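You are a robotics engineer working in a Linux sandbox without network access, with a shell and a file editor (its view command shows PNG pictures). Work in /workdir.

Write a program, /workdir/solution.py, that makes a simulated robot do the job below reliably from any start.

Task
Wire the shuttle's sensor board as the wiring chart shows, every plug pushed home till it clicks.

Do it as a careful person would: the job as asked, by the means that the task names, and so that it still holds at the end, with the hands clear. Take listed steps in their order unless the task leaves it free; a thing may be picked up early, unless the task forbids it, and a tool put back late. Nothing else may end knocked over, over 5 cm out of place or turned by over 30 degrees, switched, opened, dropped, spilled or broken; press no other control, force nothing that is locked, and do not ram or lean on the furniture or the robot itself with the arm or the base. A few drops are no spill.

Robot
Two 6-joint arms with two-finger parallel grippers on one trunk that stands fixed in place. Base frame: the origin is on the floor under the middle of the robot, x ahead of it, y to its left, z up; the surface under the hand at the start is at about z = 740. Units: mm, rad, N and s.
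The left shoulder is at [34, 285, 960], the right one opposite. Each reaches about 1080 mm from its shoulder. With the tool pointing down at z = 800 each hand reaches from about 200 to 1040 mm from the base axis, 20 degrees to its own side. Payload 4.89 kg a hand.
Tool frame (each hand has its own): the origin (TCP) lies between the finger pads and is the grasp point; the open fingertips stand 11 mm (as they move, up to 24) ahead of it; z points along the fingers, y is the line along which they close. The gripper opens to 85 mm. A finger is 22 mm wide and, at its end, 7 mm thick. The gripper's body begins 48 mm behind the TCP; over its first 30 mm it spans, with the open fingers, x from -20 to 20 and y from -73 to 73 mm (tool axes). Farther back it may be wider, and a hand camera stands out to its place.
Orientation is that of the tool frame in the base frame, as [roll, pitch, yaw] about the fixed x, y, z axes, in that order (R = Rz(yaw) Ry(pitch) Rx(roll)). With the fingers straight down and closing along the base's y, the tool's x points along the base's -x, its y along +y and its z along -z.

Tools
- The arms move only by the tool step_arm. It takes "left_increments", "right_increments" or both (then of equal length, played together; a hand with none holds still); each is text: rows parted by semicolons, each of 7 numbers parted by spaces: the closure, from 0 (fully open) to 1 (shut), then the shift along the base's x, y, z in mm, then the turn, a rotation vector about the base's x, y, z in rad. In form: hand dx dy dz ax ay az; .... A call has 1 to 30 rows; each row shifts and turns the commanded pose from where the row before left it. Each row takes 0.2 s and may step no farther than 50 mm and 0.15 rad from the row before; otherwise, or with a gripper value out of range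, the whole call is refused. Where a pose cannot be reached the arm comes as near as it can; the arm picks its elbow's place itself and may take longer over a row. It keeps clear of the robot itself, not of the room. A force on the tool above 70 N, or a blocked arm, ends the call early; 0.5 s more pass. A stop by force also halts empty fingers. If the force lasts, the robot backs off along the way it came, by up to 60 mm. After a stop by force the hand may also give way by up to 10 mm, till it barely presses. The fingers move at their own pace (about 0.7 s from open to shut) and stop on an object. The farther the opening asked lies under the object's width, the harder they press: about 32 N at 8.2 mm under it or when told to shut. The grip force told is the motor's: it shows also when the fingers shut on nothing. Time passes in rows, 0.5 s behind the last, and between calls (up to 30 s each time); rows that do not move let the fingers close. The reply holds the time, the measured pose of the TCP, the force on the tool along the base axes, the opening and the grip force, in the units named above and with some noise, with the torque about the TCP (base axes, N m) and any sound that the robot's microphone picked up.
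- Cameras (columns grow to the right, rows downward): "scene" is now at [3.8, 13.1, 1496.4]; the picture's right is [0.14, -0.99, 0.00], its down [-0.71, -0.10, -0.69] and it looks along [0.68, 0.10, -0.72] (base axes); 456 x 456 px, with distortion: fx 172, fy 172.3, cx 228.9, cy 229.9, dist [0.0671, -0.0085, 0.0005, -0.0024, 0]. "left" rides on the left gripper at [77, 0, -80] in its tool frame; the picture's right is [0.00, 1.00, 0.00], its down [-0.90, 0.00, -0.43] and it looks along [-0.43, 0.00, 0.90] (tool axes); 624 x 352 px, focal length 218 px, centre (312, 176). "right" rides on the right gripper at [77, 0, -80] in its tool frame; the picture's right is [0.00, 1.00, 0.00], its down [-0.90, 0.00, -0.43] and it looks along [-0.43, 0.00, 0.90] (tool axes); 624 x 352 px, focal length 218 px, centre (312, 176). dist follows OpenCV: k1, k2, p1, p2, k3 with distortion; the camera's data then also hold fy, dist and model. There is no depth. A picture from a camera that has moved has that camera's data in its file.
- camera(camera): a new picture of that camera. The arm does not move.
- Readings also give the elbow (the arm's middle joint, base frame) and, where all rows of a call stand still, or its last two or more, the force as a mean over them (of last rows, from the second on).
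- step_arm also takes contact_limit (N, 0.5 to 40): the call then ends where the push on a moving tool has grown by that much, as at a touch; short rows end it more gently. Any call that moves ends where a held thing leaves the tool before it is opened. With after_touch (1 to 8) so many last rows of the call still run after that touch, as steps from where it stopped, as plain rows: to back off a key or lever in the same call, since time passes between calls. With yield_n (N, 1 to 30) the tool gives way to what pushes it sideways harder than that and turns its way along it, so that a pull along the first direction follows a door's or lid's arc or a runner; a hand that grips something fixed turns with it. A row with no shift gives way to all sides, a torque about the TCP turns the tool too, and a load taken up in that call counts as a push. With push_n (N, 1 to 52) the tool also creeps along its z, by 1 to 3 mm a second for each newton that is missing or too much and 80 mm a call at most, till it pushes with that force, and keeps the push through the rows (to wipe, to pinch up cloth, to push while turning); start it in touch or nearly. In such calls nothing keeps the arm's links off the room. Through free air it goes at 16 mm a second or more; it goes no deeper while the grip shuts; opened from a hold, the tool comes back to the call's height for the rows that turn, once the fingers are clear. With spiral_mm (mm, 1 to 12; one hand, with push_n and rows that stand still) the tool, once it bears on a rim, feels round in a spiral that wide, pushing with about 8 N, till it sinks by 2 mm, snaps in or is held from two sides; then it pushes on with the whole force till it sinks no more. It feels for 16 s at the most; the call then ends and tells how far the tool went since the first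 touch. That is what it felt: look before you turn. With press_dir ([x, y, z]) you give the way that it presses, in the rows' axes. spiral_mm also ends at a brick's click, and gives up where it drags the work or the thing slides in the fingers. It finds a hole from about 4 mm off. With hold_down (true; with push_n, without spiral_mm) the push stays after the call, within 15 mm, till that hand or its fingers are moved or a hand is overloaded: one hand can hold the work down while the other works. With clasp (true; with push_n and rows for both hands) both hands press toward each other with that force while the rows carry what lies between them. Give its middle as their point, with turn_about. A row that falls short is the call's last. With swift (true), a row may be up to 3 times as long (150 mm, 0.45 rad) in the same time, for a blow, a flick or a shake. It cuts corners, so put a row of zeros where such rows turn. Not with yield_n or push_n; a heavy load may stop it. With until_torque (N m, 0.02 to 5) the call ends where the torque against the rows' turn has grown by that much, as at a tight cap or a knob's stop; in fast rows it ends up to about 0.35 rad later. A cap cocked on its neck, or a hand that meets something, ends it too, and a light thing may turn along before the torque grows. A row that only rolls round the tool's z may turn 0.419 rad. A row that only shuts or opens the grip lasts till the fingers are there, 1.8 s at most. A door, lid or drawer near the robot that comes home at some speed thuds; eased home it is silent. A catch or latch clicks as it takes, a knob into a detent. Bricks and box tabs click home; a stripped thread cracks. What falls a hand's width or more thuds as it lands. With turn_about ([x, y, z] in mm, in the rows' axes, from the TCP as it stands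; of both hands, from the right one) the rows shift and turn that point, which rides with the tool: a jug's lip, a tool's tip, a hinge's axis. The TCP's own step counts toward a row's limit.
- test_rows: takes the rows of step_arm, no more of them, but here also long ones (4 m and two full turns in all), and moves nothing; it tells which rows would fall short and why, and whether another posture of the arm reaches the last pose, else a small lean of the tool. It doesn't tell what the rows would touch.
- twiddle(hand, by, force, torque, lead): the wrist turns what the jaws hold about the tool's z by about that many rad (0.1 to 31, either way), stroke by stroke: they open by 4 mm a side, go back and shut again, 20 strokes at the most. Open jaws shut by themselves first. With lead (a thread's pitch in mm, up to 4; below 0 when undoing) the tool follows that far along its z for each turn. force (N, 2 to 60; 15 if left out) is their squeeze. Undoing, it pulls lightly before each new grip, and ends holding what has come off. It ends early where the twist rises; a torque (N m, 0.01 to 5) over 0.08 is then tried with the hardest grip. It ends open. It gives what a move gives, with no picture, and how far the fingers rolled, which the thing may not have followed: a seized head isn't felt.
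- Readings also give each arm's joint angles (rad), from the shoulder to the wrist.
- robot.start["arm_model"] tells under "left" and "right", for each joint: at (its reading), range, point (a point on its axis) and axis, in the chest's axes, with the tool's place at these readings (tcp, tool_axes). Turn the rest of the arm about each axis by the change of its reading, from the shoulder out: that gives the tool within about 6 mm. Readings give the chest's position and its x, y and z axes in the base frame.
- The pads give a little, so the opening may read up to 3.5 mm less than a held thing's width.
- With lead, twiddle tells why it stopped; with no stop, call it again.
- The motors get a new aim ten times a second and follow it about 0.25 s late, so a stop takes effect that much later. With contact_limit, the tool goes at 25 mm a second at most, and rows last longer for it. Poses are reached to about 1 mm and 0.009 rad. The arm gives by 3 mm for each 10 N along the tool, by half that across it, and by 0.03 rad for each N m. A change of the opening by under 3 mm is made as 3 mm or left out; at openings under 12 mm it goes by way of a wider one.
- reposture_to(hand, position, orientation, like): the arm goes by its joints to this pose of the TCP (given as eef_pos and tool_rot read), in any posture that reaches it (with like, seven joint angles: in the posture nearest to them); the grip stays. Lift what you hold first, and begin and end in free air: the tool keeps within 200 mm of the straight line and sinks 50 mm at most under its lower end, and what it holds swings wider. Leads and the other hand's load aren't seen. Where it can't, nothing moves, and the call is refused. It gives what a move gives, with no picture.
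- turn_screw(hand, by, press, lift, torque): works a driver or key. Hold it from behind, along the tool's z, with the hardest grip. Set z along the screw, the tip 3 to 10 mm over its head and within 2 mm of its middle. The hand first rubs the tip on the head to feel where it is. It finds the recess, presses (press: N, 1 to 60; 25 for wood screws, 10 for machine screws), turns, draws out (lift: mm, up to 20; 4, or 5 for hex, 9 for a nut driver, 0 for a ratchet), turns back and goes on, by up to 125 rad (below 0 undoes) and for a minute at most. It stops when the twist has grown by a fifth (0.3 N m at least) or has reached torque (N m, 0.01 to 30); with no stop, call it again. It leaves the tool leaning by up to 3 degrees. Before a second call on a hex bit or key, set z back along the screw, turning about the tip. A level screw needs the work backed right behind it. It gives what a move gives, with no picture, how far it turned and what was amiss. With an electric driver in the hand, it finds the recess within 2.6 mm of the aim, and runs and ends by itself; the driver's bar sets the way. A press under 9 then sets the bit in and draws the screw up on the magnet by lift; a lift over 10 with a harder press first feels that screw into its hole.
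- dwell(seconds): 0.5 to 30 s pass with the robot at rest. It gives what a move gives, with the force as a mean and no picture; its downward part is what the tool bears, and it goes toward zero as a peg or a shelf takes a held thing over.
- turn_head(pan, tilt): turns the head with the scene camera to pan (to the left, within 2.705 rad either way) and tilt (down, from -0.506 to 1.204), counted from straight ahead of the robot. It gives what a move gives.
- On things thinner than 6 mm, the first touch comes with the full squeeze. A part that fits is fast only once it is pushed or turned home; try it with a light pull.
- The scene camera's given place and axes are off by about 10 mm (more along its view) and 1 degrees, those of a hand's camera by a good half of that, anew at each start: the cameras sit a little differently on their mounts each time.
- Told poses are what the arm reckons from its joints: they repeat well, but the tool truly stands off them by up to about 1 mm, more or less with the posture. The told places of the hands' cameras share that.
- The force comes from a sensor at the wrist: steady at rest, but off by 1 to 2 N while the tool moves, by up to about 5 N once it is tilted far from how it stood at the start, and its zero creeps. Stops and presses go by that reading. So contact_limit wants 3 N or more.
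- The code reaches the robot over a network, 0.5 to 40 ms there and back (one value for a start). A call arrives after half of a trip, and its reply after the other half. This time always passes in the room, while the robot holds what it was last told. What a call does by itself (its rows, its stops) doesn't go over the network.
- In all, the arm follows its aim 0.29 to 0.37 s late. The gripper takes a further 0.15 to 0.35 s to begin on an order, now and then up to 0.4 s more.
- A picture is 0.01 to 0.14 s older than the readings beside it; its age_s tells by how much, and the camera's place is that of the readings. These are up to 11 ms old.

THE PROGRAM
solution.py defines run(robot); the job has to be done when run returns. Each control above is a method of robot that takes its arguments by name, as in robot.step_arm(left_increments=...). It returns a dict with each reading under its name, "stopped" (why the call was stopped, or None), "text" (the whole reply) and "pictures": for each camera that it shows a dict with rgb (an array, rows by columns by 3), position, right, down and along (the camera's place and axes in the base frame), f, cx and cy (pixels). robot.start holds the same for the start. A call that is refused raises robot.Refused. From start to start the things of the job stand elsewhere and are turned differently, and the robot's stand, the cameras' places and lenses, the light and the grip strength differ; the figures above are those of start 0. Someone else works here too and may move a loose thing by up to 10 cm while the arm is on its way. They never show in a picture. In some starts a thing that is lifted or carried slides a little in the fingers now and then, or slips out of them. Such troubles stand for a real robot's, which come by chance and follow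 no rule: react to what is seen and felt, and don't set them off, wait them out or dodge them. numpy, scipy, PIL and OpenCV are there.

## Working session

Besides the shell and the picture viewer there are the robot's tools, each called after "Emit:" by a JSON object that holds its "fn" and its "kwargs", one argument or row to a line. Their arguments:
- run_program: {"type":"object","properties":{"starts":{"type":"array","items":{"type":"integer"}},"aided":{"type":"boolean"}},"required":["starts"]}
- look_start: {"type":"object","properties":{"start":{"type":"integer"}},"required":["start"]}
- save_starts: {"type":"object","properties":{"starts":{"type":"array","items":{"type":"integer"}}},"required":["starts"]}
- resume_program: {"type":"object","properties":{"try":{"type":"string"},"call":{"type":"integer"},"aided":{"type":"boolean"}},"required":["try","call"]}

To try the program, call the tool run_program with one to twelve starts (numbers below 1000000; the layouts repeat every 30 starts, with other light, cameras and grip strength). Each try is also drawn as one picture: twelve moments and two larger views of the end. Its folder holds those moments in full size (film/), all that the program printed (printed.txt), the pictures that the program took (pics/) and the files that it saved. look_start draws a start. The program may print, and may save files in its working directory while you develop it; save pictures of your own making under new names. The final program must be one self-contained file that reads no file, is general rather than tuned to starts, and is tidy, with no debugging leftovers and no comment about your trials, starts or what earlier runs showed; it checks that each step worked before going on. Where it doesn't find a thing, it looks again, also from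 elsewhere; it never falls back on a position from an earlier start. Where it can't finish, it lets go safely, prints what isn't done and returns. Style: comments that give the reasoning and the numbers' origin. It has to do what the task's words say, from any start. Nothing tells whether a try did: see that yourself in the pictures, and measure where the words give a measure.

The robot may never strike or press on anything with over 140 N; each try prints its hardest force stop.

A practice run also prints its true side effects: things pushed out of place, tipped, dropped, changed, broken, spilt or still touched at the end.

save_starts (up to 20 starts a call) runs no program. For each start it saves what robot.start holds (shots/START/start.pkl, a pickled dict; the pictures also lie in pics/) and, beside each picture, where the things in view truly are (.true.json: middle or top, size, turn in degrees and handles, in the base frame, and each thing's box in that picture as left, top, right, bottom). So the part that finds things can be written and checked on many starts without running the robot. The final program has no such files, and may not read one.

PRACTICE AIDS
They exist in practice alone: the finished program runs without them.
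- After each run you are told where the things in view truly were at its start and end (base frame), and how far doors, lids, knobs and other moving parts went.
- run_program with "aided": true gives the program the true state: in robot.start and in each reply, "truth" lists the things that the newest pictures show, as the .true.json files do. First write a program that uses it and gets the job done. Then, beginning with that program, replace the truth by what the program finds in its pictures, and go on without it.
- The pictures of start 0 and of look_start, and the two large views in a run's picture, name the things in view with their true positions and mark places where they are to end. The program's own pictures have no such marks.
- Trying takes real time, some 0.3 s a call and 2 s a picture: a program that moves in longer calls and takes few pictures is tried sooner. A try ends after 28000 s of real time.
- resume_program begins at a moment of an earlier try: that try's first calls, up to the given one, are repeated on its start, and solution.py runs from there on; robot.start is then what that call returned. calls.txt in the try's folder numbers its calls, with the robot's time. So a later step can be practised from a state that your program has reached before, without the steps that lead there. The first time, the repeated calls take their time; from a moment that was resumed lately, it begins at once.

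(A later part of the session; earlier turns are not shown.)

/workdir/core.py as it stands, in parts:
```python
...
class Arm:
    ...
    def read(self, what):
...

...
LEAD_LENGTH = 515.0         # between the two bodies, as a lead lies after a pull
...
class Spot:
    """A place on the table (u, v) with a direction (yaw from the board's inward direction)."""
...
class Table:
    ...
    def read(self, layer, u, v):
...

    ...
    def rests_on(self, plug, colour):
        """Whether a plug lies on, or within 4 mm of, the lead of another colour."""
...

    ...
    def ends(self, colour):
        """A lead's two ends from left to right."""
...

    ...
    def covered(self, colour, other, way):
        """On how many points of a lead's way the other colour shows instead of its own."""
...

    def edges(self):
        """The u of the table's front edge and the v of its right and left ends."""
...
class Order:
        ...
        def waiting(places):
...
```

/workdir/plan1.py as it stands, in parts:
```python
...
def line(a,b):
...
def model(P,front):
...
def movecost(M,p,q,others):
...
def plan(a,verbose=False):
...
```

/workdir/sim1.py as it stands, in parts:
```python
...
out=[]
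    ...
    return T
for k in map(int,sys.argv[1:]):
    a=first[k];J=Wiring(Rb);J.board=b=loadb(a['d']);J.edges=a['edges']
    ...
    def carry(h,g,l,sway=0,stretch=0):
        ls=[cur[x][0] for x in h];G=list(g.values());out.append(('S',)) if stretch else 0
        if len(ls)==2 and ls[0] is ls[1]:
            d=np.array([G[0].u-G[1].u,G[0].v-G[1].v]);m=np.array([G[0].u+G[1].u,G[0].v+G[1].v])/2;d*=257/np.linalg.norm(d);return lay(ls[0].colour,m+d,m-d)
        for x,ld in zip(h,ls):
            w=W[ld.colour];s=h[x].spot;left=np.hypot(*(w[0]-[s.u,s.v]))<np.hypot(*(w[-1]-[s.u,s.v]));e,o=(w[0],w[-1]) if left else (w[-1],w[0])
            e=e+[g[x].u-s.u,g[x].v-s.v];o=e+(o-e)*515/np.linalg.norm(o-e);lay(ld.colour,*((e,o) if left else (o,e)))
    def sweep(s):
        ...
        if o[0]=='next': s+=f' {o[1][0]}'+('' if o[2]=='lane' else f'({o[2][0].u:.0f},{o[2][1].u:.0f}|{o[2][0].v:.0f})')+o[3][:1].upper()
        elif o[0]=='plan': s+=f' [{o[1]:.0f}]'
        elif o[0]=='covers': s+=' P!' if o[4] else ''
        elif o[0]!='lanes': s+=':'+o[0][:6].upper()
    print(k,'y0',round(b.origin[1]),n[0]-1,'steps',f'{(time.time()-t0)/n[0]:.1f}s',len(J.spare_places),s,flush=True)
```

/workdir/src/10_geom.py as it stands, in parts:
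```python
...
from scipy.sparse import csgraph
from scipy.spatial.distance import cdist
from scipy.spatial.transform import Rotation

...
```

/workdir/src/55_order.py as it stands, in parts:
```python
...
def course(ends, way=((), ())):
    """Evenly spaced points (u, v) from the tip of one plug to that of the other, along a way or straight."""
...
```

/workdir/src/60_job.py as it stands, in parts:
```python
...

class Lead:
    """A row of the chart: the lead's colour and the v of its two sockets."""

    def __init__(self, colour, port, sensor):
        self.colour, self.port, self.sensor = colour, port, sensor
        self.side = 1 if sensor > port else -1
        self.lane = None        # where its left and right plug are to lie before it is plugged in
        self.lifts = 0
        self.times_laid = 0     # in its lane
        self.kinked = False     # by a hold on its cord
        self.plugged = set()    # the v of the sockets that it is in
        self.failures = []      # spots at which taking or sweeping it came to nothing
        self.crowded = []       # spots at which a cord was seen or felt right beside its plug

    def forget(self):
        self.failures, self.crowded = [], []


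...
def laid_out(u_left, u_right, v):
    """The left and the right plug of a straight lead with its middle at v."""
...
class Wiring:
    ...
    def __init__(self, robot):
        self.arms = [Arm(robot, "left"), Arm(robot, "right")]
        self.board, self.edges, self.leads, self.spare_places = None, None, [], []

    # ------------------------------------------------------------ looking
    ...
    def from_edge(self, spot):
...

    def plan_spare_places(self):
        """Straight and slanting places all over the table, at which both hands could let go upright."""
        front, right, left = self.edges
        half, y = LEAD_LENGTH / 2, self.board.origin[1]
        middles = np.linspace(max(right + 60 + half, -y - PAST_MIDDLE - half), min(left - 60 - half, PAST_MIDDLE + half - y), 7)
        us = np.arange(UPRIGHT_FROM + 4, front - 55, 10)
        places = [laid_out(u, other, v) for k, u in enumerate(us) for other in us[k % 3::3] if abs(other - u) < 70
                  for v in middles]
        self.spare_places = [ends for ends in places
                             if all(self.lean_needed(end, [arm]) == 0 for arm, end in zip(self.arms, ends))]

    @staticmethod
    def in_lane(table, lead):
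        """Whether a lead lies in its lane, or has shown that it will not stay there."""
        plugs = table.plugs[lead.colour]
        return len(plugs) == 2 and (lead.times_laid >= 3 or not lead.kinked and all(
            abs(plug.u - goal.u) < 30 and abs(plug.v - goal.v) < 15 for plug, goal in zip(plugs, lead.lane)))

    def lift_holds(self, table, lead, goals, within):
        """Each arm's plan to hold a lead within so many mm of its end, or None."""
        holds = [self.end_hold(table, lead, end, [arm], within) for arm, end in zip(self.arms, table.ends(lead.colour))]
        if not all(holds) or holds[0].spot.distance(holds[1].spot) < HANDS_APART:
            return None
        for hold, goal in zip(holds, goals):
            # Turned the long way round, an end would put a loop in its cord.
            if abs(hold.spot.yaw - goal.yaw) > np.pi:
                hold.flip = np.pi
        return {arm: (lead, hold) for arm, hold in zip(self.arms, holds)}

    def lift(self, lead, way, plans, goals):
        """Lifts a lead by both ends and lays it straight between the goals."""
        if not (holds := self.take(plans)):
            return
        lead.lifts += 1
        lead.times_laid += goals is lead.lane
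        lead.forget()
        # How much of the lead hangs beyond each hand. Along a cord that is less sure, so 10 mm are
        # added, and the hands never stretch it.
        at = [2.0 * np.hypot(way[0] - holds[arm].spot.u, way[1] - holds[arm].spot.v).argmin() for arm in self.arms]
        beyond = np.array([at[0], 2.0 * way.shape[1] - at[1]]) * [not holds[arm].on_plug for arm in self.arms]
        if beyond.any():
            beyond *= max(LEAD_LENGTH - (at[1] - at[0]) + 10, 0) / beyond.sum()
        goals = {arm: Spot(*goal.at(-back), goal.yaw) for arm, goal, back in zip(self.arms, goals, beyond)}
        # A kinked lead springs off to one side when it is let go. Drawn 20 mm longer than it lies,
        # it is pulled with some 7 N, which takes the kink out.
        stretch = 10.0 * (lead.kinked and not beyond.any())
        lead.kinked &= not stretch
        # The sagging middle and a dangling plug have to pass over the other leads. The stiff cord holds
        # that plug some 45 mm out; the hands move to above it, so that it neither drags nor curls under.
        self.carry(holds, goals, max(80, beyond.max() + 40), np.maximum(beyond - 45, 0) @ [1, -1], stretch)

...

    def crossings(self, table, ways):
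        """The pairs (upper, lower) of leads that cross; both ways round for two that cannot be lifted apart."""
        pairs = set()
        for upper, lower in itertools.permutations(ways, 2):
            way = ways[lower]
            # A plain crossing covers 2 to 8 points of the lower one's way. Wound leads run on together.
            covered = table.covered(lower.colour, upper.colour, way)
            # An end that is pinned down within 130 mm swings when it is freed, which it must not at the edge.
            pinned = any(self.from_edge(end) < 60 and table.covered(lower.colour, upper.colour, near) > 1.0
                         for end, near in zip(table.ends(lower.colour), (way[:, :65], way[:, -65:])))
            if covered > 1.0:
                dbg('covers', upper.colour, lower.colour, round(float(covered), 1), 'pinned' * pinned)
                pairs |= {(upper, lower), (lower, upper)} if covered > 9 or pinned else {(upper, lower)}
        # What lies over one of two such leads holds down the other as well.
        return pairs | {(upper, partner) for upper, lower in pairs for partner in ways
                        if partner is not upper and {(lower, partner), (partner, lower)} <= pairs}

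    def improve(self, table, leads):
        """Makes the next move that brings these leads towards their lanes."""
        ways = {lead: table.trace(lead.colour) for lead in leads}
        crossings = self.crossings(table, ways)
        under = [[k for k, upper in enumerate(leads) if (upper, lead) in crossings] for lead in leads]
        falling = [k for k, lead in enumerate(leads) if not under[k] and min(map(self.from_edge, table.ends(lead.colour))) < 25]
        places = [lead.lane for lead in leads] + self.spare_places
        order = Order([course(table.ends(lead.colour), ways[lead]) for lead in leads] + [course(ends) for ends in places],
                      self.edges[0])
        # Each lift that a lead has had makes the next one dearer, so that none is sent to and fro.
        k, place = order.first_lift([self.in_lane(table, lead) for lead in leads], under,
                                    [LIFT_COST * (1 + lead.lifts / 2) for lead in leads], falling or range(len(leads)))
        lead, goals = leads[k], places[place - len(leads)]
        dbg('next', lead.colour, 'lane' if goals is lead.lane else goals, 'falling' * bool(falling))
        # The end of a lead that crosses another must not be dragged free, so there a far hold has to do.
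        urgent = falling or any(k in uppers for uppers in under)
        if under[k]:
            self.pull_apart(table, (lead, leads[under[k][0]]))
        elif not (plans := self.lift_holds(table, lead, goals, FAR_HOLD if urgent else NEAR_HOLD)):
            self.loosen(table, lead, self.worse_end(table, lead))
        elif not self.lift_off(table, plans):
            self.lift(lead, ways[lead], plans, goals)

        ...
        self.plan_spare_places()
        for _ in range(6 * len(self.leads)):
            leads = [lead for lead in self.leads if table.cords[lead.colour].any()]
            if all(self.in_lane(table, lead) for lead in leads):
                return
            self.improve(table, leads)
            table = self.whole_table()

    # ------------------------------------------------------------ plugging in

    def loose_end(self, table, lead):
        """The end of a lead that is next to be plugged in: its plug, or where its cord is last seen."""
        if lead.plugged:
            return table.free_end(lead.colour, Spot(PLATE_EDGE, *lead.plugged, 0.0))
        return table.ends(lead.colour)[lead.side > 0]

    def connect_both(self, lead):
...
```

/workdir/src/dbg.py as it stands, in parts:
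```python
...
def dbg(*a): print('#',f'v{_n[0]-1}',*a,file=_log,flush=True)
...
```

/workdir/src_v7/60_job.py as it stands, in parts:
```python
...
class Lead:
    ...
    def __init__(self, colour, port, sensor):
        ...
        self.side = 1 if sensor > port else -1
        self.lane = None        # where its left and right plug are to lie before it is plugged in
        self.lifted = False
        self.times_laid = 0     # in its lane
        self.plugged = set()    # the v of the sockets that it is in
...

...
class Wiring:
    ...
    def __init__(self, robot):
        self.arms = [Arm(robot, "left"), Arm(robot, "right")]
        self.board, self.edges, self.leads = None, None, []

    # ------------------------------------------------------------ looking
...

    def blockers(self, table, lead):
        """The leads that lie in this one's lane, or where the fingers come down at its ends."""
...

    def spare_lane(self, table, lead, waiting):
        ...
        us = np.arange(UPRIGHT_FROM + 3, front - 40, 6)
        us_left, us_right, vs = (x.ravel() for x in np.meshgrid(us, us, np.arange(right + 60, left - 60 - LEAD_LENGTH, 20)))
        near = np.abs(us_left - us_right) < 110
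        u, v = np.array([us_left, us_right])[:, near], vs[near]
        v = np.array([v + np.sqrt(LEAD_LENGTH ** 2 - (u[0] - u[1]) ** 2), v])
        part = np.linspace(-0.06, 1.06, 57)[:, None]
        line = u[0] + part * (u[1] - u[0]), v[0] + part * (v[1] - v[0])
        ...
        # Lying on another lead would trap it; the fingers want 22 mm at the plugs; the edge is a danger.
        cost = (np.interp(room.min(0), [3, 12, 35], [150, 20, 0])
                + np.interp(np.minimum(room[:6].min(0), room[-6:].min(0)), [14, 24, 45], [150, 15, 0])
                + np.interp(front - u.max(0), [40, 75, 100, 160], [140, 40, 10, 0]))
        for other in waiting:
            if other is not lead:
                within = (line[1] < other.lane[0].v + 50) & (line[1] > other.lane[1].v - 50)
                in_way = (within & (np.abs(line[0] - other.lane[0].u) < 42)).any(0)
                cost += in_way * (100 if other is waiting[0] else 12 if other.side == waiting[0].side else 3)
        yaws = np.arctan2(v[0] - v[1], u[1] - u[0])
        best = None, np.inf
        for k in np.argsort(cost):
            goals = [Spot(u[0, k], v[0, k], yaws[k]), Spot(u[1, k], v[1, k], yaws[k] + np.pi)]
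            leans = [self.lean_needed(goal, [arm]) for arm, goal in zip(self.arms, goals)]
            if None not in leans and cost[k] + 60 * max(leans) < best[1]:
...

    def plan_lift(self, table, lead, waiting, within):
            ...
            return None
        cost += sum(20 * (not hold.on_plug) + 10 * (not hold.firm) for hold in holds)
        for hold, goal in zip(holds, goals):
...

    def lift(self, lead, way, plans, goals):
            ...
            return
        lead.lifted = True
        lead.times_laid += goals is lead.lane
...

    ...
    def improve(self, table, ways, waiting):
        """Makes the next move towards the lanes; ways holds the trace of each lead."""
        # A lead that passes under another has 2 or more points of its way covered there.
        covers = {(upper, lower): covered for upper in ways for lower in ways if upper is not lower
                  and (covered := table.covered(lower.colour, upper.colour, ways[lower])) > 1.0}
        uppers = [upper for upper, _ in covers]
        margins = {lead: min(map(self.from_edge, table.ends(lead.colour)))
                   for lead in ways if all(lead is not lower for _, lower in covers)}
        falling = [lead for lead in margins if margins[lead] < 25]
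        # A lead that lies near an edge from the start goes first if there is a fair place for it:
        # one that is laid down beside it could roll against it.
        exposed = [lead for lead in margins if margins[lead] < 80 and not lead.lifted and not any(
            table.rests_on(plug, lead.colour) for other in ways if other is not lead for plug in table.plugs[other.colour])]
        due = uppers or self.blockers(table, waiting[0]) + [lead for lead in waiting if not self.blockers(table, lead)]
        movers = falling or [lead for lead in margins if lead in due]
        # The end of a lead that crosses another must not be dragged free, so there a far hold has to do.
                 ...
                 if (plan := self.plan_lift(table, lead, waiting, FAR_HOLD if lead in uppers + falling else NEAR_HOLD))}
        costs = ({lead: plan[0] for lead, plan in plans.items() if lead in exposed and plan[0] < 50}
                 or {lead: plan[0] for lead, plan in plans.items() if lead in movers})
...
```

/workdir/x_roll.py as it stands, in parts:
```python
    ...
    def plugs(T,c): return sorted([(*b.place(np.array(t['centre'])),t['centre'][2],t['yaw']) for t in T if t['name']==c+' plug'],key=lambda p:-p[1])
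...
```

```bash
cd /workdir && mkdir -p old && mv src/55_order.py old/ && cp src/60_job.py old/60_job_planner.py && python3 - <<'E'
p='/workdir/src/60_job.py';s=open(p).read();v7=open('/workdir/src_v7/60_job.py').read()
def rep(a,b,n=1):
    global s
    assert s.count(a)==n,(s.count(a),a);s=s.replace(a,b)
def cut(a,b,new):
    global s
    i=s.index(a);j=s.index(b,i);s=s[:i]+new+s[j:]
def old(a,b):
    i=v7.index(a);return v7[i:v7.index(b,i)]
cut('    def plan_spare_places','    @staticmethod\n    def in_lane','')
cut('    def lift_holds','    def lift(self',old('    def blockers','    def lift(self'))
rep('''        self.lifts = 0
''','''        self.lifted = False
''')
rep('lead.lifts += 1','lead.lifted = True')
rep('''        self.board, self.edges, self.leads, self.spare_places = None, None, [], []
''','''        self.board, self.edges, self.leads = None, None, []
''')
cut('    def crossings','    # ------------------------------------------------------------ plugging in','''    def crossings(self, table, ways):
        """The pairs (upper, lower) of leads that cross; both ways round for two that cannot be lifted apart."""
        pairs = {}
        for upper, lower in itertools.permutations(ways, 2):
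            way = ways[lower]
            # A plain crossing covers 2 to 8 points of the lower one's way; wound leads run on together.
            if (covered := table.covered(lower.colour, upper.colour, way)) > 1.0:
                # An end that is pinned down within 130 mm swings when it is freed, which it must not at the edge.
                pinned = any(self.from_edge(end) < 60 and table.covered(lower.colour, upper.colour, near) > 1.0
                             for end, near in zip(table.ends(lower.colour), (way[:, :65], way[:, -65:])))
                pairs[upper, lower] = covered
                if covered > 9 or pinned:
                    pairs.setdefault((lower, upper), covered)
                    dbg('bound', upper.colour, lower.colour, 'pinned' * pinned)
        return pairs

'''+old('    def improve','    # ------------------------------------------------------------ plugging in'))
cut('''        # A lead that passes under another has 2''','''        uppers = ''','''        covers = self.crossings(table, ways)
''')
rep('''                within = (line[1] < other.lane[0].v + 50) & (line[1] > other.lane[1].v - 50)
                in_way = (within & (np.abs(line[0] - other.lane[0].u) < 42)).any(0)
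''','''                a, b = other.lane
                within = (line[1] < a.v + 50) & (line[1] > b.v - 50)
                in_way = (within & (np.abs(line[0] - np.interp(line[1], [b.v, a.v], [b.u, a.u])) < 42)).any(0)
''')
cut('''        us_left, us_right, vs = ''','''        part = np.linspace''','''        us_left, us_right, vs = (x.ravel() for x in np.meshgrid(us, us, np.arange(right + 60, left - 60 - LEAD_LENGTH, 20)))
        near = np.abs(us_left - us_right) < 110
        u, v = np.array([us_left, us_right])[:, near], vs[near]
        v = np.array([v + np.sqrt(LEAD_LENGTH ** 2 - (u[0] - u[1]) ** 2), v])
''')
rep('''        for other in waiting:
            if other is not lead:
''','''        for other in waiting:
            if other is not lead:
                # The fingers that come for its plugs would set this lead rolling.
                for plug in table.plugs[other.colour]:
                    cost += np.interp(np.hypot(line[0] - plug.u, line[1] - plug.v).min(0), [24, 42], [PLUGCOST, 0])
''')
rep('''        yaws = np.arctan2(v[0] - v[1], u[1] - u[0])
''','')
rep('''            goals = [Spot(u[0, k], v[0, k], yaws[k]), Spot(u[1, k], v[1, k], yaws[k] + np.pi)]
''','''            goals = laid_out(*u[:, k], v[:, k].mean())
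''')
rep('''cost += sum(20 * (not hold.on_plug) + 10 * (not hold.firm) for hold in holds)''','''cost += sum(20 * (not hold.on_plug) + SHALLOWCOST * (not hold.firm) for hold in holds)''')
rep('''class Lead:''','''PLUGCOST,SHALLOWCOST=40,10
class Lead:''')
open(p,'w').write(s)
p='/workdir/src/10_geom.py';s=open(p).read()
s=s.replace("from scipy.spatial.distance import cdist\n","");open(p,'w').write(s)
p='/workdir/sim1.py';s=open(p).read()
rep("for k in map(int,sys.argv[1:]):","""import plan1
for kv in sys.argv[1:]:
    if '=' in kv: setattr(core,kv.split('=')[0],eval(kv.split('=')[1]))
tot=[]
for k in [int(x) for x in sys.argv[1:] if x.isdigit()]:
    rng=np.random.default_rng(k);risk=[0]""")
rep("""        if len(ls)==2 and ls[0] is ls[1]:
""","""        if len(ls)==2 and ls[0] is ls[1]:
            cs=list(W);P=np.array([plan1.course(W[c].T,[(*W[c][0],1.57),(*W[c][-1],-1.57)]) for c in cs]+[plan1.line((G[0].u,G[0].v),(G[1].u,G[1].v))]);c=ls[0].colour
            x=plan1.movecost(plan1.model(P,J.edges[0]),cs.index(c),len(cs),[i for i in range(len(cs)) if cs[i]!=c]);risk[0]+=x
            out.append(('next',c,'lane' if abs(G[0].u-ls[0].lane[0].u)+abs(G[0].v-ls[0].lane[0].v)<1 else G,''))
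""")
cut("        elif o[0]=='plan'","    print(k,","        elif o[0] not in('lanes','covers'): s+=' '+o[0][:6].upper()\n")
rep("len(J.spare_places),s,flush=True)","round(risk[0]*100,1),s,flush=True);tot.append((risk[0]*100,n[0]-1))\nprint('MEAN',np.mean(tot,0),np.median(tot,0))")
open(p,'w').write(s)
E
./build.sh src/dbg.py; (python3 sim1.py $(seq 0 14) > /tmp/a.txt 2>&1 & python3 sim1.py $(seq 15 29) > /tmp/b.txt 2>&1; wait); cut -c1-220 /tmp/a.txt /tmp/b.txt
```

```text
0 y0 39 8 steps 0.6s 10.9  r(201,201|-138) b(219,219|562) w y g(87,105|542) r g b
1 y0 41 13 steps 0.5s 13.7  b(147,129|-155) LOOSEN SWEEP w(177,201|584) LOOSEN S y(231,231|-55) g(81,99|565) r b(129,147|545) w y(201,201|545) g b y
2 y0 90 8 steps 0.5s 14.4  b(207,207|542) g(213,213|-98) r w g y b S b
3 y0 89 8 steps 0.6s 9.9  g(105,105|502) w b(135,147|582) r g y(183,201|582) b y
4 y0 40 9 steps 0.7s 8.7  r(183,189|562) b(189,189|-158) w g(93,123|581) y(135,159|581) r b(195,207|582) g b
5 y0 89 10 steps 0.6s 20.8  BOUND b(195,195|-158) BOUND PULL A g(81,75|502) y(129,117|562) r w y b(195,219|581) g b
6 y0 40 12 steps 0.6s 26.7  r(189,189|564) w(81,141|460) b(147,117|-157) LOOSEN SWEEP y(201,177|-157) g(225,225|464) r y g b(195,225|583) w b
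7 y0 41 9 steps 0.7s 15.0  r(183,195|563) b(153,123|-158) g b w r LOOSEN LOOSEN S y
8 y0 40 9 steps 0.6s 12.3  LIFT O b(219,219|583) g(219,219|-117) w(80,129|473) r y g S w b
9 y0 39 9 steps 0.7s 11.6  w b(141,141|560) g(171,129|-142) y(87,75|480) r g y(201,201|580) b y
10 y0 41 9 steps 0.7s 14.6  LIFT O b(207,219|583) w g(111,135|582) y(75,75|503) r y b g
11 y0 40 8 steps 0.6s 15.7  y(147,81|559) r(81,111|-158) w(165,141|202) r w y b g
12 y0 -61 7 steps 0.6s 10.4  r b(207,207|562) g(99,123|581) w g y b
13 y0 40 10 steps 0.5s 11.8  b(141,129|-158) r(171,207|581) y(105,111|542) r b(171,207|581) w g y(111,141|581) b y
14 y0 40 10 steps 0.6s 7.7  b(93,105|483) r w LOOSEN SWEEP y(153,175|438) S y b LOOSEN SWEEP g(195,175|-225) S g
MEAN [13.605  9.267] [12.254  9.   ]
15 y0 39 9 steps 0.6s 17.6  g(153,147|-159) b(123,93|480) w(165,141|560) y(231,231|581) b r g w y
16 y0 -60 7 steps 0.6s 13.5  b(237,237|582) y(75,75|462) r g w y b
17 y0 91 10 steps 0.6s 8.7  BOUND PULL A r(207,207|562) b(213,213|-78) g(99,117|542) w r y b(195,219|581) g b
18 y0 40 9 steps 0.6s 6.3  LIFT O BOUND b BOUND PULL A g r(183,189|582) w y(141,141|582) r y
19 y0 139 19 steps 0.5s 37.3  LIFT O LOOSEN SWEEP LOOSEN g(201,195|581) r S r LIFT O y(75,105|480) LOOSEN SWEEP LOOSEN SWEEP BOUND PULL A BOUND PULL A w(87,111|500) r y(237,237|362) w b g S y
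20 y0 39 9 steps 0.6s 17.4  r(159,201|579) b(201,201|-59) w g(75,123|579) r y b(189,213|580) g b
21 y0 89 10 steps 0.6s 24.5  w g(87,117|562) y(177,129|-159) LIFT O b(219,219|43) r y b(189,225|582) g b
22 y0 141 11 steps 0.7s 13.8  b(189,159|549) LOOSEN SWEEP BOUND PULL A g(141,135|-130) y(231,231|-150) r g LOOSEN w b y
23 y0 -60 10 steps 0.6s 10.9  BOUND b(207,219|582) BOUND PULL A g(81,75|582) LOOSEN y(129,117|542) r w y g b
24 y0 40 9 steps 0.7s 12.5  BOUND r(189,195|583) BOUND b(171,153|-57) BOUND PULL A g b w y(123,141|583) r y
25 y0 40 10 steps 0.7s 17.5  r(171,177|544) b(189,165|-137) w g(75,117|582) y(219,219|584) r y b(207,213|584) g b
26 y0 90 11 steps 0.6s 31.8  BOUND r(171,189|542) y(75,75|-221) g(81,75|482) S y(117,105|542) r y b(195,195|-118) w b(195,213|582) g b
27 y0 -11 10 steps 0.5s 18.5  BOUND b(195,165|540) BOUND PULL A w g(153,129|580) y(75,75|461) r g y(111,135|580) b y
28 y0 -10 8 steps 0.6s 22.4  r(93,117|562) g(225,165|-161) y(201,183|543) r b g w y
29 y0 90 8 steps 0.6s 15.0  b(123,135|582) w g(99,93|462) r g b LOOSEN S y
MEAN [17.845 10.   ] [17.374 10.   ]
```

```bash
cd /workdir && python3 - <<'E'
p='/workdir/src/60_job.py';s=open(p).read()
def rep(a,b,n=1):
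    global s
    assert s.count(a)==n,(s.count(a),a);s=s.replace(a,b)
rep("[3, 12, 35], [150, 20, 0]","*ROOM");rep("[40, 75, 100, 160], [140, 40, 10, 0]","*EDGE")
rep("(100 if other is waiting[0] else 12 if other.side == waiting[0].side else 3)","(WAY[0] if other is waiting[0] else WAY[1] if other.side == waiting[0].side else WAY[2])")
rep("PLUGCOST,SHALLOWCOST=40,10","PLUGCOST,SHALLOWCOST=40,10;ROOM=[3, 12, 35], [150, 20, 0];EDGE=[40, 75, 100, 160], [140, 40, 10, 0];WAY=100,12,3")
open(p,'w').write(s)
E
./build.sh src/dbg.py; A="$(seq 0 29)"; t(){ echo "$* $(python3 sim1.py $A "$@" 2>&1| tail -1)"; }; (t PLUGCOST=0 & t PLUGCOST=80; wait; t SHALLOWCOST=40 & t "WAY=(60,25,15)"; wait;  t "ROOM=([3,15,30,50],[150,40,10,0])" & t "EDGE=([40,75,100,160],[200,70,25,0])"; wait)
```

```text
PLUGCOST=0 MEAN [18.043  9.733] [15.342  9.5  ]
PLUGCOST=80 MEAN [15.657  9.7  ] [12.888  9.   ]
SHALLOWCOST=40 MEAN [15.697  9.667] [14.128  9.   ]
WAY=(60,25,15) MEAN [16.981 11.667] [14.082  9.   ]
Still running in the background as job /tmp/bash_jobs.1000/18fe984931ad (pid 9564).
```

```bash
cd /workdir && tail -2 /tmp/bash_jobs.1000/18fe984931ad/stdout
```

```text
ROOM=([3,15,30,50],[150,40,10,0]) MEAN [15.313  9.6  ] [13.308  9.   ]
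EDGE=([40,75,100,160],[200,70,25,0]) MEAN [16.318 10.533] [15.034 10.   ]
```

```bash
cd /workdir && python3 - <<'E'
p='/workdir/src/60_job.py';s=open(p).read()
def rep(a,b,n=1):
    global s
    assert s.count(a)==n,(s.count(a),a);s=s.replace(a,b)
rep("*ROOM","[3, 15, 30, 50], [150, 40, 10, 0]");rep("*EDGE","[40, 75, 100, 160], [140, 40, 10, 0]")
rep("(WAY[0] if other is waiting[0] else WAY[1] if other.side == waiting[0].side else WAY[2])","(100 if other is waiting[0] else 12 if other.side == waiting[0].side else 3)")
rep("PLUGCOST,SHALLOWCOST=40,10;ROOM=[3, 12, 35], [150, 20, 0];EDGE=[40, 75, 100, 160], [140, 40, 10, 0];WAY=100,12,3\n","")
rep("PLUGCOST","60");rep("20 * (not hold.on_plug) + SHALLOWCOST * (not hold.firm)","20 * (not hold.on_plug) + 20 * (not hold.firm)")
rep("plan[0] < 50","plan[0] < 70")
open(p,'w').write(s)
E
./build.sh src/dbg.py; (python3 sim1.py $(seq 0 14) > /tmp/a.txt 2>&1 & python3 sim1.py $(seq 15 29) > /tmp/b.txt 2>&1; wait); tail -qn1 /tmp/a.txt /tmp/b.txt; grep -E '^(16|17|23|26|19|5|6) ' /tmp/a.txt /tmp/b.txt -h | cut -c1-200; cat src/dbg.py | tail -22
```

```text
MEAN [13.724  9.067] [12.849  9.   ]
MEAN [14.712  9.733] [12.918 10.   ]
5 y0 89 10 steps 0.6s 20.7  BOUND b(195,195|-158) BOUND PULL A g(75,75|482) y(123,111|542) r w y b(201,225|581) g b
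6 y0 40 11 steps 0.5s 24.6  r(189,189|584) w(81,141|460) b(189,183|-156) LOOSEN SWEEP y(141,129|-156) g(225,225|444) r y w b g
16 y0 -60 7 steps 0.5s 12.9  b(237,237|582) y(81,75|582) r g w y b
17 y0 91 10 steps 0.6s 8.8  BOUND PULL A r(207,207|562) b(213,213|-78) g(99,117|542) w r y b(201,225|581) g b
19 y0 139 14 steps 0.6s 12.7  LIFT O r(207,207|581) LOOSEN SWEEP BOUND PULL A y(141,129|-99) S r y(207,207|581) LOOSEN SWEEP w b(141,147|581) LOOSEN S g b y
23 y0 -60 10 steps 0.5s 10.4  BOUND b(225,225|582) BOUND PULL A g(81,75|482) LOOSEN y(129,117|582) r w y g b
26 y0 90 11 steps 0.5s 32.1  BOUND r(195,195|562) y(75,75|-221) g(81,75|502) S y(129,105|581) r y b(201,201|-98) w b(201,219|582) g b
        d=np.linalg.norm(g-w.origin,axis=2);m=(w.sample(g,w.unhidden())>0)&(d<best);im[m]=w.sample(g)[m];best[m]=d[m]
    for k,ps in T.plugs.items():
        for p in ps:
            P=lambda a:(int(round(p.at(a)[1]-T.V[0,0])),int(round(p.at(a)[0]-T.U[0,0])))
            cv2.line(im,P(36),P(48),(255,0,255),2)
    im=np.ascontiguousarray(im[70:455,::-1,::-1][:,100:1580])
    cv2.putText(im,f'm{_m[0]} v{_n[0]-1}',(5,30),0,.9,(0,255,255),2)
    cv2.imwrite(f'm{_m[0]:02d}.jpg',im);dbg('map',_m[0],{k[0]:v for k,v in T.plugs.items()});_m[0]+=1
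def dbg_held(arm,b,v): pass
_work=Wiring.work
def _dwork(self):
    try: _work(self)
    finally:
        if self.edges: self.whole_table()
        out={}
        for v in (300,0,-300):
            arm=self.arm_for(self.board.pose(120,v,930));arm.opening=FULL_OPENING;hop({arm:self.board.pose(120,v,930)})
            for t in arm.look().truth or []:
                if 'plug' in t['name']:
                    u,vv=self.board.place(np.array(t['centre']));out[t['name'][0],round(vv/10)*10]=(round(u),int(t['centre'][2]),t['tilt'])
        dbg('FINAL',len(out),{k:x for k,x in out.items() if not (x[0]<=18 and x[1]==792)})
Wiring.work=_dwork
```

```bash
cd /workdir && python3 - <<'E'
p='/workdir/src/60_job.py';s=open(p).read()
def rep(a,b,n=1):
    global s
    assert s.count(a)==n,(s.count(a),a);s=s.replace(a,b)
rep('''        # A lead that lies near an edge from the start goes first if there is a fair place for it:
        # one that is laid down beside it could roll against it.
        exposed = [lead for lead in margins if margins[lead] < 80 and not lead.lifted and not any(''','''        # A lead near an edge goes first if there is a fair place for it, since another could roll against it.
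        # Once it has been lifted, only a good place is worth a further lift.
        exposed = [lead for lead in margins if margins[lead] < 80 and not any(''')
rep("if lead in exposed and plan[0] < 70}","if lead in exposed and plan[0] < (30 if lead.lifted else 70)}")
open(p,'w').write(s)
E
./build.sh src/dbg.py; (python3 sim1.py $(seq 0 14) > /tmp/a.txt 2>&1 & python3 sim1.py $(seq 15 29) > /tmp/b.txt 2>&1; wait); tail -qn1 /tmp/a.txt /tmp/b.txt; awk '$4>11' /tmp/a.txt /tmp/b.txt | cut -c1-250; cp -r src src_v8
```

```text
MEAN [36.233 28.533] [29.777 30.   ]
MEAN [33.236 25.867] [29.033 30.   ]
0 y0 39 30 steps 0.8s 24.7  r(201,201|-138) b(219,219|582) w b(171,171|582) b(171,171|582) b(171,171|582) b(171,171|582) b(171,171|582) b(171,171|582) b(171,171|582) b(171,171|582) b(171,171|582) b(171,171|582) b(171,171|582) b(171,171|582) b(171,171
1 y0 41 30 steps 0.6s 30.2  b(147,129|-155) b(147,129|-155) b(147,129|-155) b(147,129|-155) b(147,129|-155) b(147,129|-155) b(147,129|-155) b(147,129|-155) b(147,129|-155) b(147,129|-155) b(147,129|-155) b(147,129|-155) b(147,129|-155) b(147,129|-155
2 y0 90 30 steps 0.5s 26.8  b(207,207|562) g(213,213|-78) r w g y(111,135|581) y(111,135|581) y(111,135|581) y(111,135|581) y(111,135|581) y(111,135|581) y(111,135|581) y(111,135|581) y(111,135|581) y(111,135|581) y(111,135|581) y(111,135|581) y(111,
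3 y0 89 30 steps 0.5s 24.6  b(231,231|562) g(105,105|502) w b(147,141|582) b(147,141|582) b(147,141|582) b(147,141|582) b(147,141|582) b(147,141|582) b(147,141|582) b(147,141|582) b(147,141|582) b(147,141|582) b(147,141|582) b(147,141|582) b(147,141|
4 y0 40 30 steps 0.5s 81.9  r(201,201|542) b(201,201|-98) w y y y y y y y y y y y y y y y y y y y y y y y y y y y
5 y0 89 30 steps 0.5s 53.1  BOUND b(195,195|-158) BOUND b(195,195|-158) BOUND b(195,195|-158) BOUND b(195,195|-158) BOUND b(195,195|-158) BOUND b(195,195|-158) BOUND b(195,195|-158) BOUND b(195,195|-158) BOUND b(195,195|-158) BOUND b(195,195|-158) BO
6 y0 40 30 steps 0.8s 57.4  r(189,189|584) r(189,189|584) r(189,189|584) r(189,189|584) r(189,189|584) r(189,189|584) r(189,189|584) r(189,189|584) r(189,189|584) r(189,189|584) r(189,189|584) r(189,189|584) r(189,189|584) r(189,189|584) r(189,189|58
7 y0 41 30 steps 0.8s 28.6  r(177,195|563) b(189,183|-157) b(189,183|-157) b(189,183|-157) b(189,183|-157) b(189,183|-157) b(189,183|-157) b(189,183|-157) b(189,183|-157) b(189,183|-157) b(189,183|-157) b(189,183|-157) b(189,183|-157) b(189,183|-157)
8 y0 40 30 steps 1.0s 40.5  b(231,231|543) LIFT O r(189,189|-206) S r(189,189|-157) r(189,189|-157) r(189,189|-157) r(189,189|-157) r(189,189|-157) r(189,189|-157) r(189,189|-157) r(189,189|-157) r(189,189|-157) r(189,189|-157) r(189,189|-157) r(189,
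9 y0 39 30 steps 0.9s 20.8  w b(153,153|580) b(153,153|580) b(153,153|580) b(153,153|580) b(153,153|580) b(153,153|580) b(153,153|580) b(153,153|580) b(153,153|580) b(153,153|580) b(153,153|580) b(153,153|580) b(153,153|580) b(153,153|580) b(153,153|
10 y0 41 30 steps 0.9s 60.0  LIFT O b(219,219|583) w g(111,135|582) g(111,135|582) g(111,135|582) g(111,135|582) g(111,135|582) g(111,135|582) g(111,135|582) g(111,135|582) g(111,135|582) g(111,135|582) g(111,135|582) g(111,135|582) g(111,135|582) g(
12 y0 -61 30 steps 0.6s 29.8  r b(213,213|582) b(213,213|582) b(213,213|582) b(213,213|582) b(213,213|582) b(213,213|582) b(213,213|582) b(213,213|582) b(213,213|582) b(213,213|582) b(213,213|582) b(213,213|582) b(213,213|582) b(213,213|582) b(213,21
13 y0 40 30 steps 0.9s 31.4  b(141,129|-158) r(195,213|582) r(195,213|582) r(195,213|582) r(195,213|582) r(195,213|582) r(195,213|582) r(195,213|582) r(195,213|582) r(195,213|582) r(195,213|582) r(195,213|582) r(195,213|582) r(195,213|582) r(195,213|
14 y0 40 30 steps 0.4s 18.1  b(93,105|483) r w LOOSEN SWEEP y(153,175|438) S y y y y y y y y y y y y y y y y y y y y y y y y y
MEAN [36.233 28.533] [29.777 30.   ]
15 y0 39 30 steps 1.2s 37.0  b(231,231|561) g(153,153|-159) g(153,153|-159) g(153,153|-159) g(153,153|-159) g(153,153|-159) g(153,153|-159) g(153,153|-159) g(153,153|-159) g(153,153|-159) g(153,153|-159) g(153,153|-159) g(153,153|-159) g(153,153|-159
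16 y0 -60 30 steps 0.8s 35.3  b(237,237|582) y(81,75|582) y(81,75|582) y(81,75|582) y(81,75|582) y(81,75|582) y(81,75|582) y(81,75|582) y(81,75|582) y(81,75|582) y(81,75|582) y(81,75|582) y(81,75|582) y(81,75|582) y(81,75|582) y(81,75|582) y(81,75|58
18 y0 40 30 steps 0.6s 23.5  LIFT O BOUND b BOUND PULL A g r(201,201|582) r(201,201|582) r(201,201|582) r(201,201|582) r(201,201|582) r(201,201|582) r(201,201|582) r(201,201|582) r(201,201|582) r(201,201|582) r(201,201|582) r(201,201|582) r(201,201|5
19 y0 139 30 steps 0.6s 31.5  LIFT O r(207,207|581) S r(207,207|581) r(207,207|581) r(207,207|581) r(207,207|581) r(207,207|581) r(207,207|581) r(207,207|581) r(207,207|581) r(207,207|581) r(207,207|581) r(207,207|581) r(207,207|581) r(207,207|581) r
20 y0 39 30 steps 1.0s 44.7  r(195,201|581) r(195,201|581) r(195,201|581) r(195,201|581) r(195,201|581) r(195,201|581) r(195,201|581) r(195,201|581) r(195,201|581) r(195,201|581) r(195,201|581) r(195,201|581) r(195,201|581) r(195,201|581) r(195,201|5
21 y0 89 30 steps 0.5s 33.3  w g(99,123|562) y(75,75|463) LIFT O r b(171,183|563) g y(117,135|583) y(117,135|583) y(117,135|583) y(117,135|583) y(117,135|583) y(117,135|583) y(117,135|583) y(117,135|583) y(117,135|583) y(117,135|583) y(117,135|583) y
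22 y0 141 30 steps 0.7s 29.0  b(183,165|550) LOOSEN SWEEP BOUND PULL A g(141,135|-90) y(243,237|-150) r r r r r r r r r r r r r r r r r r r r r r r r r
23 y0 -60 30 steps 0.8s 26.2  BOUND b(225,225|582) BOUND PULL A g(81,75|482) LOOSEN y(129,117|582) r y(135,129|582) y(135,129|582) y(135,129|582) y(135,129|582) y(135,129|582) y(135,129|582) y(135,129|582) y(135,129|582) y(135,129|582) y(135,129|582)
24 y0 40 30 steps 0.6s 23.4  BOUND r(201,207|583) BOUND r(201,207|543) BOUND b(177,147|-158) BOUND b(177,147|-158) BOUND b(177,147|-158) BOUND b(177,147|-158) BOUND b(177,147|-158) BOUND b(177,147|-158) BOUND b(177,147|-158) BOUND b(177,147|-158) BOU
25 y0 40 30 steps 0.7s 28.2  r(189,189|564) b(189,177|-136) w g(87,123|583) g(87,123|583) g(87,123|583) g(87,123|583) g(87,123|583) g(87,123|583) g(87,123|583) g(87,123|583) g(87,123|583) g(87,123|583) g(87,123|583) g(87,123|583) g(87,123|583) g(87,1
26 y0 90 30 steps 0.5s 86.8  BOUND r(195,195|562) y(75,75|-221) g(81,75|502) S y(129,105|581) r y y y y y y y y y y y y y y y y y y y y y y y y y
28 y0 -10 30 steps 0.9s 67.3  r(93,117|582) g(225,165|-161) r(93,117|582) r(93,117|582) r(93,117|582) r(93,117|582) r(93,117|582) r(93,117|582) r(93,117|582) r(93,117|582) r(93,117|582) r(93,117|582) r(93,117|582) r(93,117|582) r(93,117|582) r(93,117
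MEAN [33.236 25.867] [29.033 30.   ]
```

```bash
cd /workdir && python3 - <<'E'
p='/workdir/src/60_job.py';s=open(p).read()
def rep(a,b,n=1):
    global s
    assert s.count(a)==n,(s.count(a),a);s=s.replace(a,b)
def cut(a,b,new):
    global s
    i=s.index(a);j=s.index(b,i);s=s[:i]+new+s[j:]
cut("        margins = {lead","        # A lead near an edge goes",'''        free = [lead for lead in ways if all(lead is not lower for _, lower in covers)]
        falling = [lead for lead in free if min(map(self.from_edge, table.ends(lead.colour))) < 25]
''')
rep("A lead near an edge goes first if there is a fair place for it, since another could roll against it.","A lead near the front edge goes first if there is a fair place for it: another could roll against it.")
rep("exposed = [lead for lead in margins if margins[lead] < 80 and","exposed = [lead for lead in free if ways[lead][0, [0, -1]].max() > self.edges[0] - 80 and")
rep("[lead for lead in margins if lead in due]","[lead for lead in free if lead in due]")
open(p,'w').write(s)
E
./build.sh src/dbg.py; (python3 sim1.py $(seq 0 14) > /tmp/a.txt 2>&1 & python3 sim1.py $(seq 15 29) > /tmp/b.txt 2>&1; wait); tail -qn1 /tmp/a.txt /tmp/b.txt; awk '$4>11' /tmp/a.txt /tmp/b.txt | cut -c1-190 | head; rm -r src_v8; cp -r src src_v8
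```

```text
MEAN [14.405  9.467] [12.849  9.   ]
MEAN [15.475 10.2  ] [15.354 10.   ]
6 y0 40 13 steps 0.6s 27.2  r(189,189|584) w(81,141|460) b(189,183|-156) LOOSEN SWEEP y(141,129|-156) g(225,225|444) r g(159,195|583) y(117,171|541) w b g y
8 y0 40 12 steps 0.7s 18.2  b(231,231|543) LIFT O r(189,189|-206) g(171,123|21) w(99,117|583) S r g b(171,171|563) w y(225,225|583) b y
MEAN [14.405  9.467] [12.849  9.   ]
19 y0 139 14 steps 0.6s 12.7  LIFT O r(207,207|581) LOOSEN SWEEP BOUND PULL A y(141,129|-99) S r y(207,207|581) LOOSEN SWEEP w b(141,147|581) LOOSEN S g b y
22 y0 141 15 steps 0.6s 15.8  b(183,165|550) LOOSEN SWEEP BOUND PULL A g(141,135|-90) y(243,237|-150) r y(201,201|-150) g(225,225|470) LOOSEN w g(105,105|490) y(225,213|550) g b y
MEAN [15.475 10.2  ] [15.354 10.   ]
```

```bash
cd /workdir && python3 - <<'E'
p='/workdir/src/60_job.py';s=open(p).read()
def rep(a,b,n=1):
    global s
    assert s.count(a)==n,(s.count(a),a);s=s.replace(a,b)
def cut(a,b,new):
    global s
    i=s.index(a);j=s.index(b,i);s=s[:i]+new+s[j:]
cut("        # A lead near the front edge goes","            table.rests_on(plug, lead.colour)",'''        # A lead that lies near the front edge from the start goes first if there is a fair place for it:
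        # one that is laid down beside it could roll against it.
        exposed = [lead for lead in free if not lead.lifted and ways[lead][0, [0, -1]].max() > self.edges[0] - 80 and not any(
''')
rep("plan[0] < (30 if lead.lifted else 70)}","plan[0] < 70}")
open(p,'w').write(s)
E
./build.sh src/dbg.py; (python3 sim1.py $(seq 0 14) > /tmp/a.txt 2>&1 & python3 sim1.py $(seq 15 29) > /tmp/b.txt 2>&1; wait); tail -qn1 /tmp/a.txt /tmp/b.txt; awk '$4>11' /tmp/a.txt /tmp/b.txt | cut -c1-190 | head; rm -r src_v8; cp -r src src_v8
```

```text
MEAN [14.048  9.067] [12.849  9.   ]
MEAN [14.745  9.667] [12.918 10.   ]
MEAN [14.048  9.067] [12.849  9.   ]
19 y0 139 14 steps 0.8s 12.7  LIFT O r(207,207|581) LOOSEN SWEEP BOUND PULL A y(141,129|-99) S r y(207,207|581) LOOSEN SWEEP w b(141,147|581) LOOSEN S g b y
MEAN [14.745  9.667] [12.918 10.   ]
```

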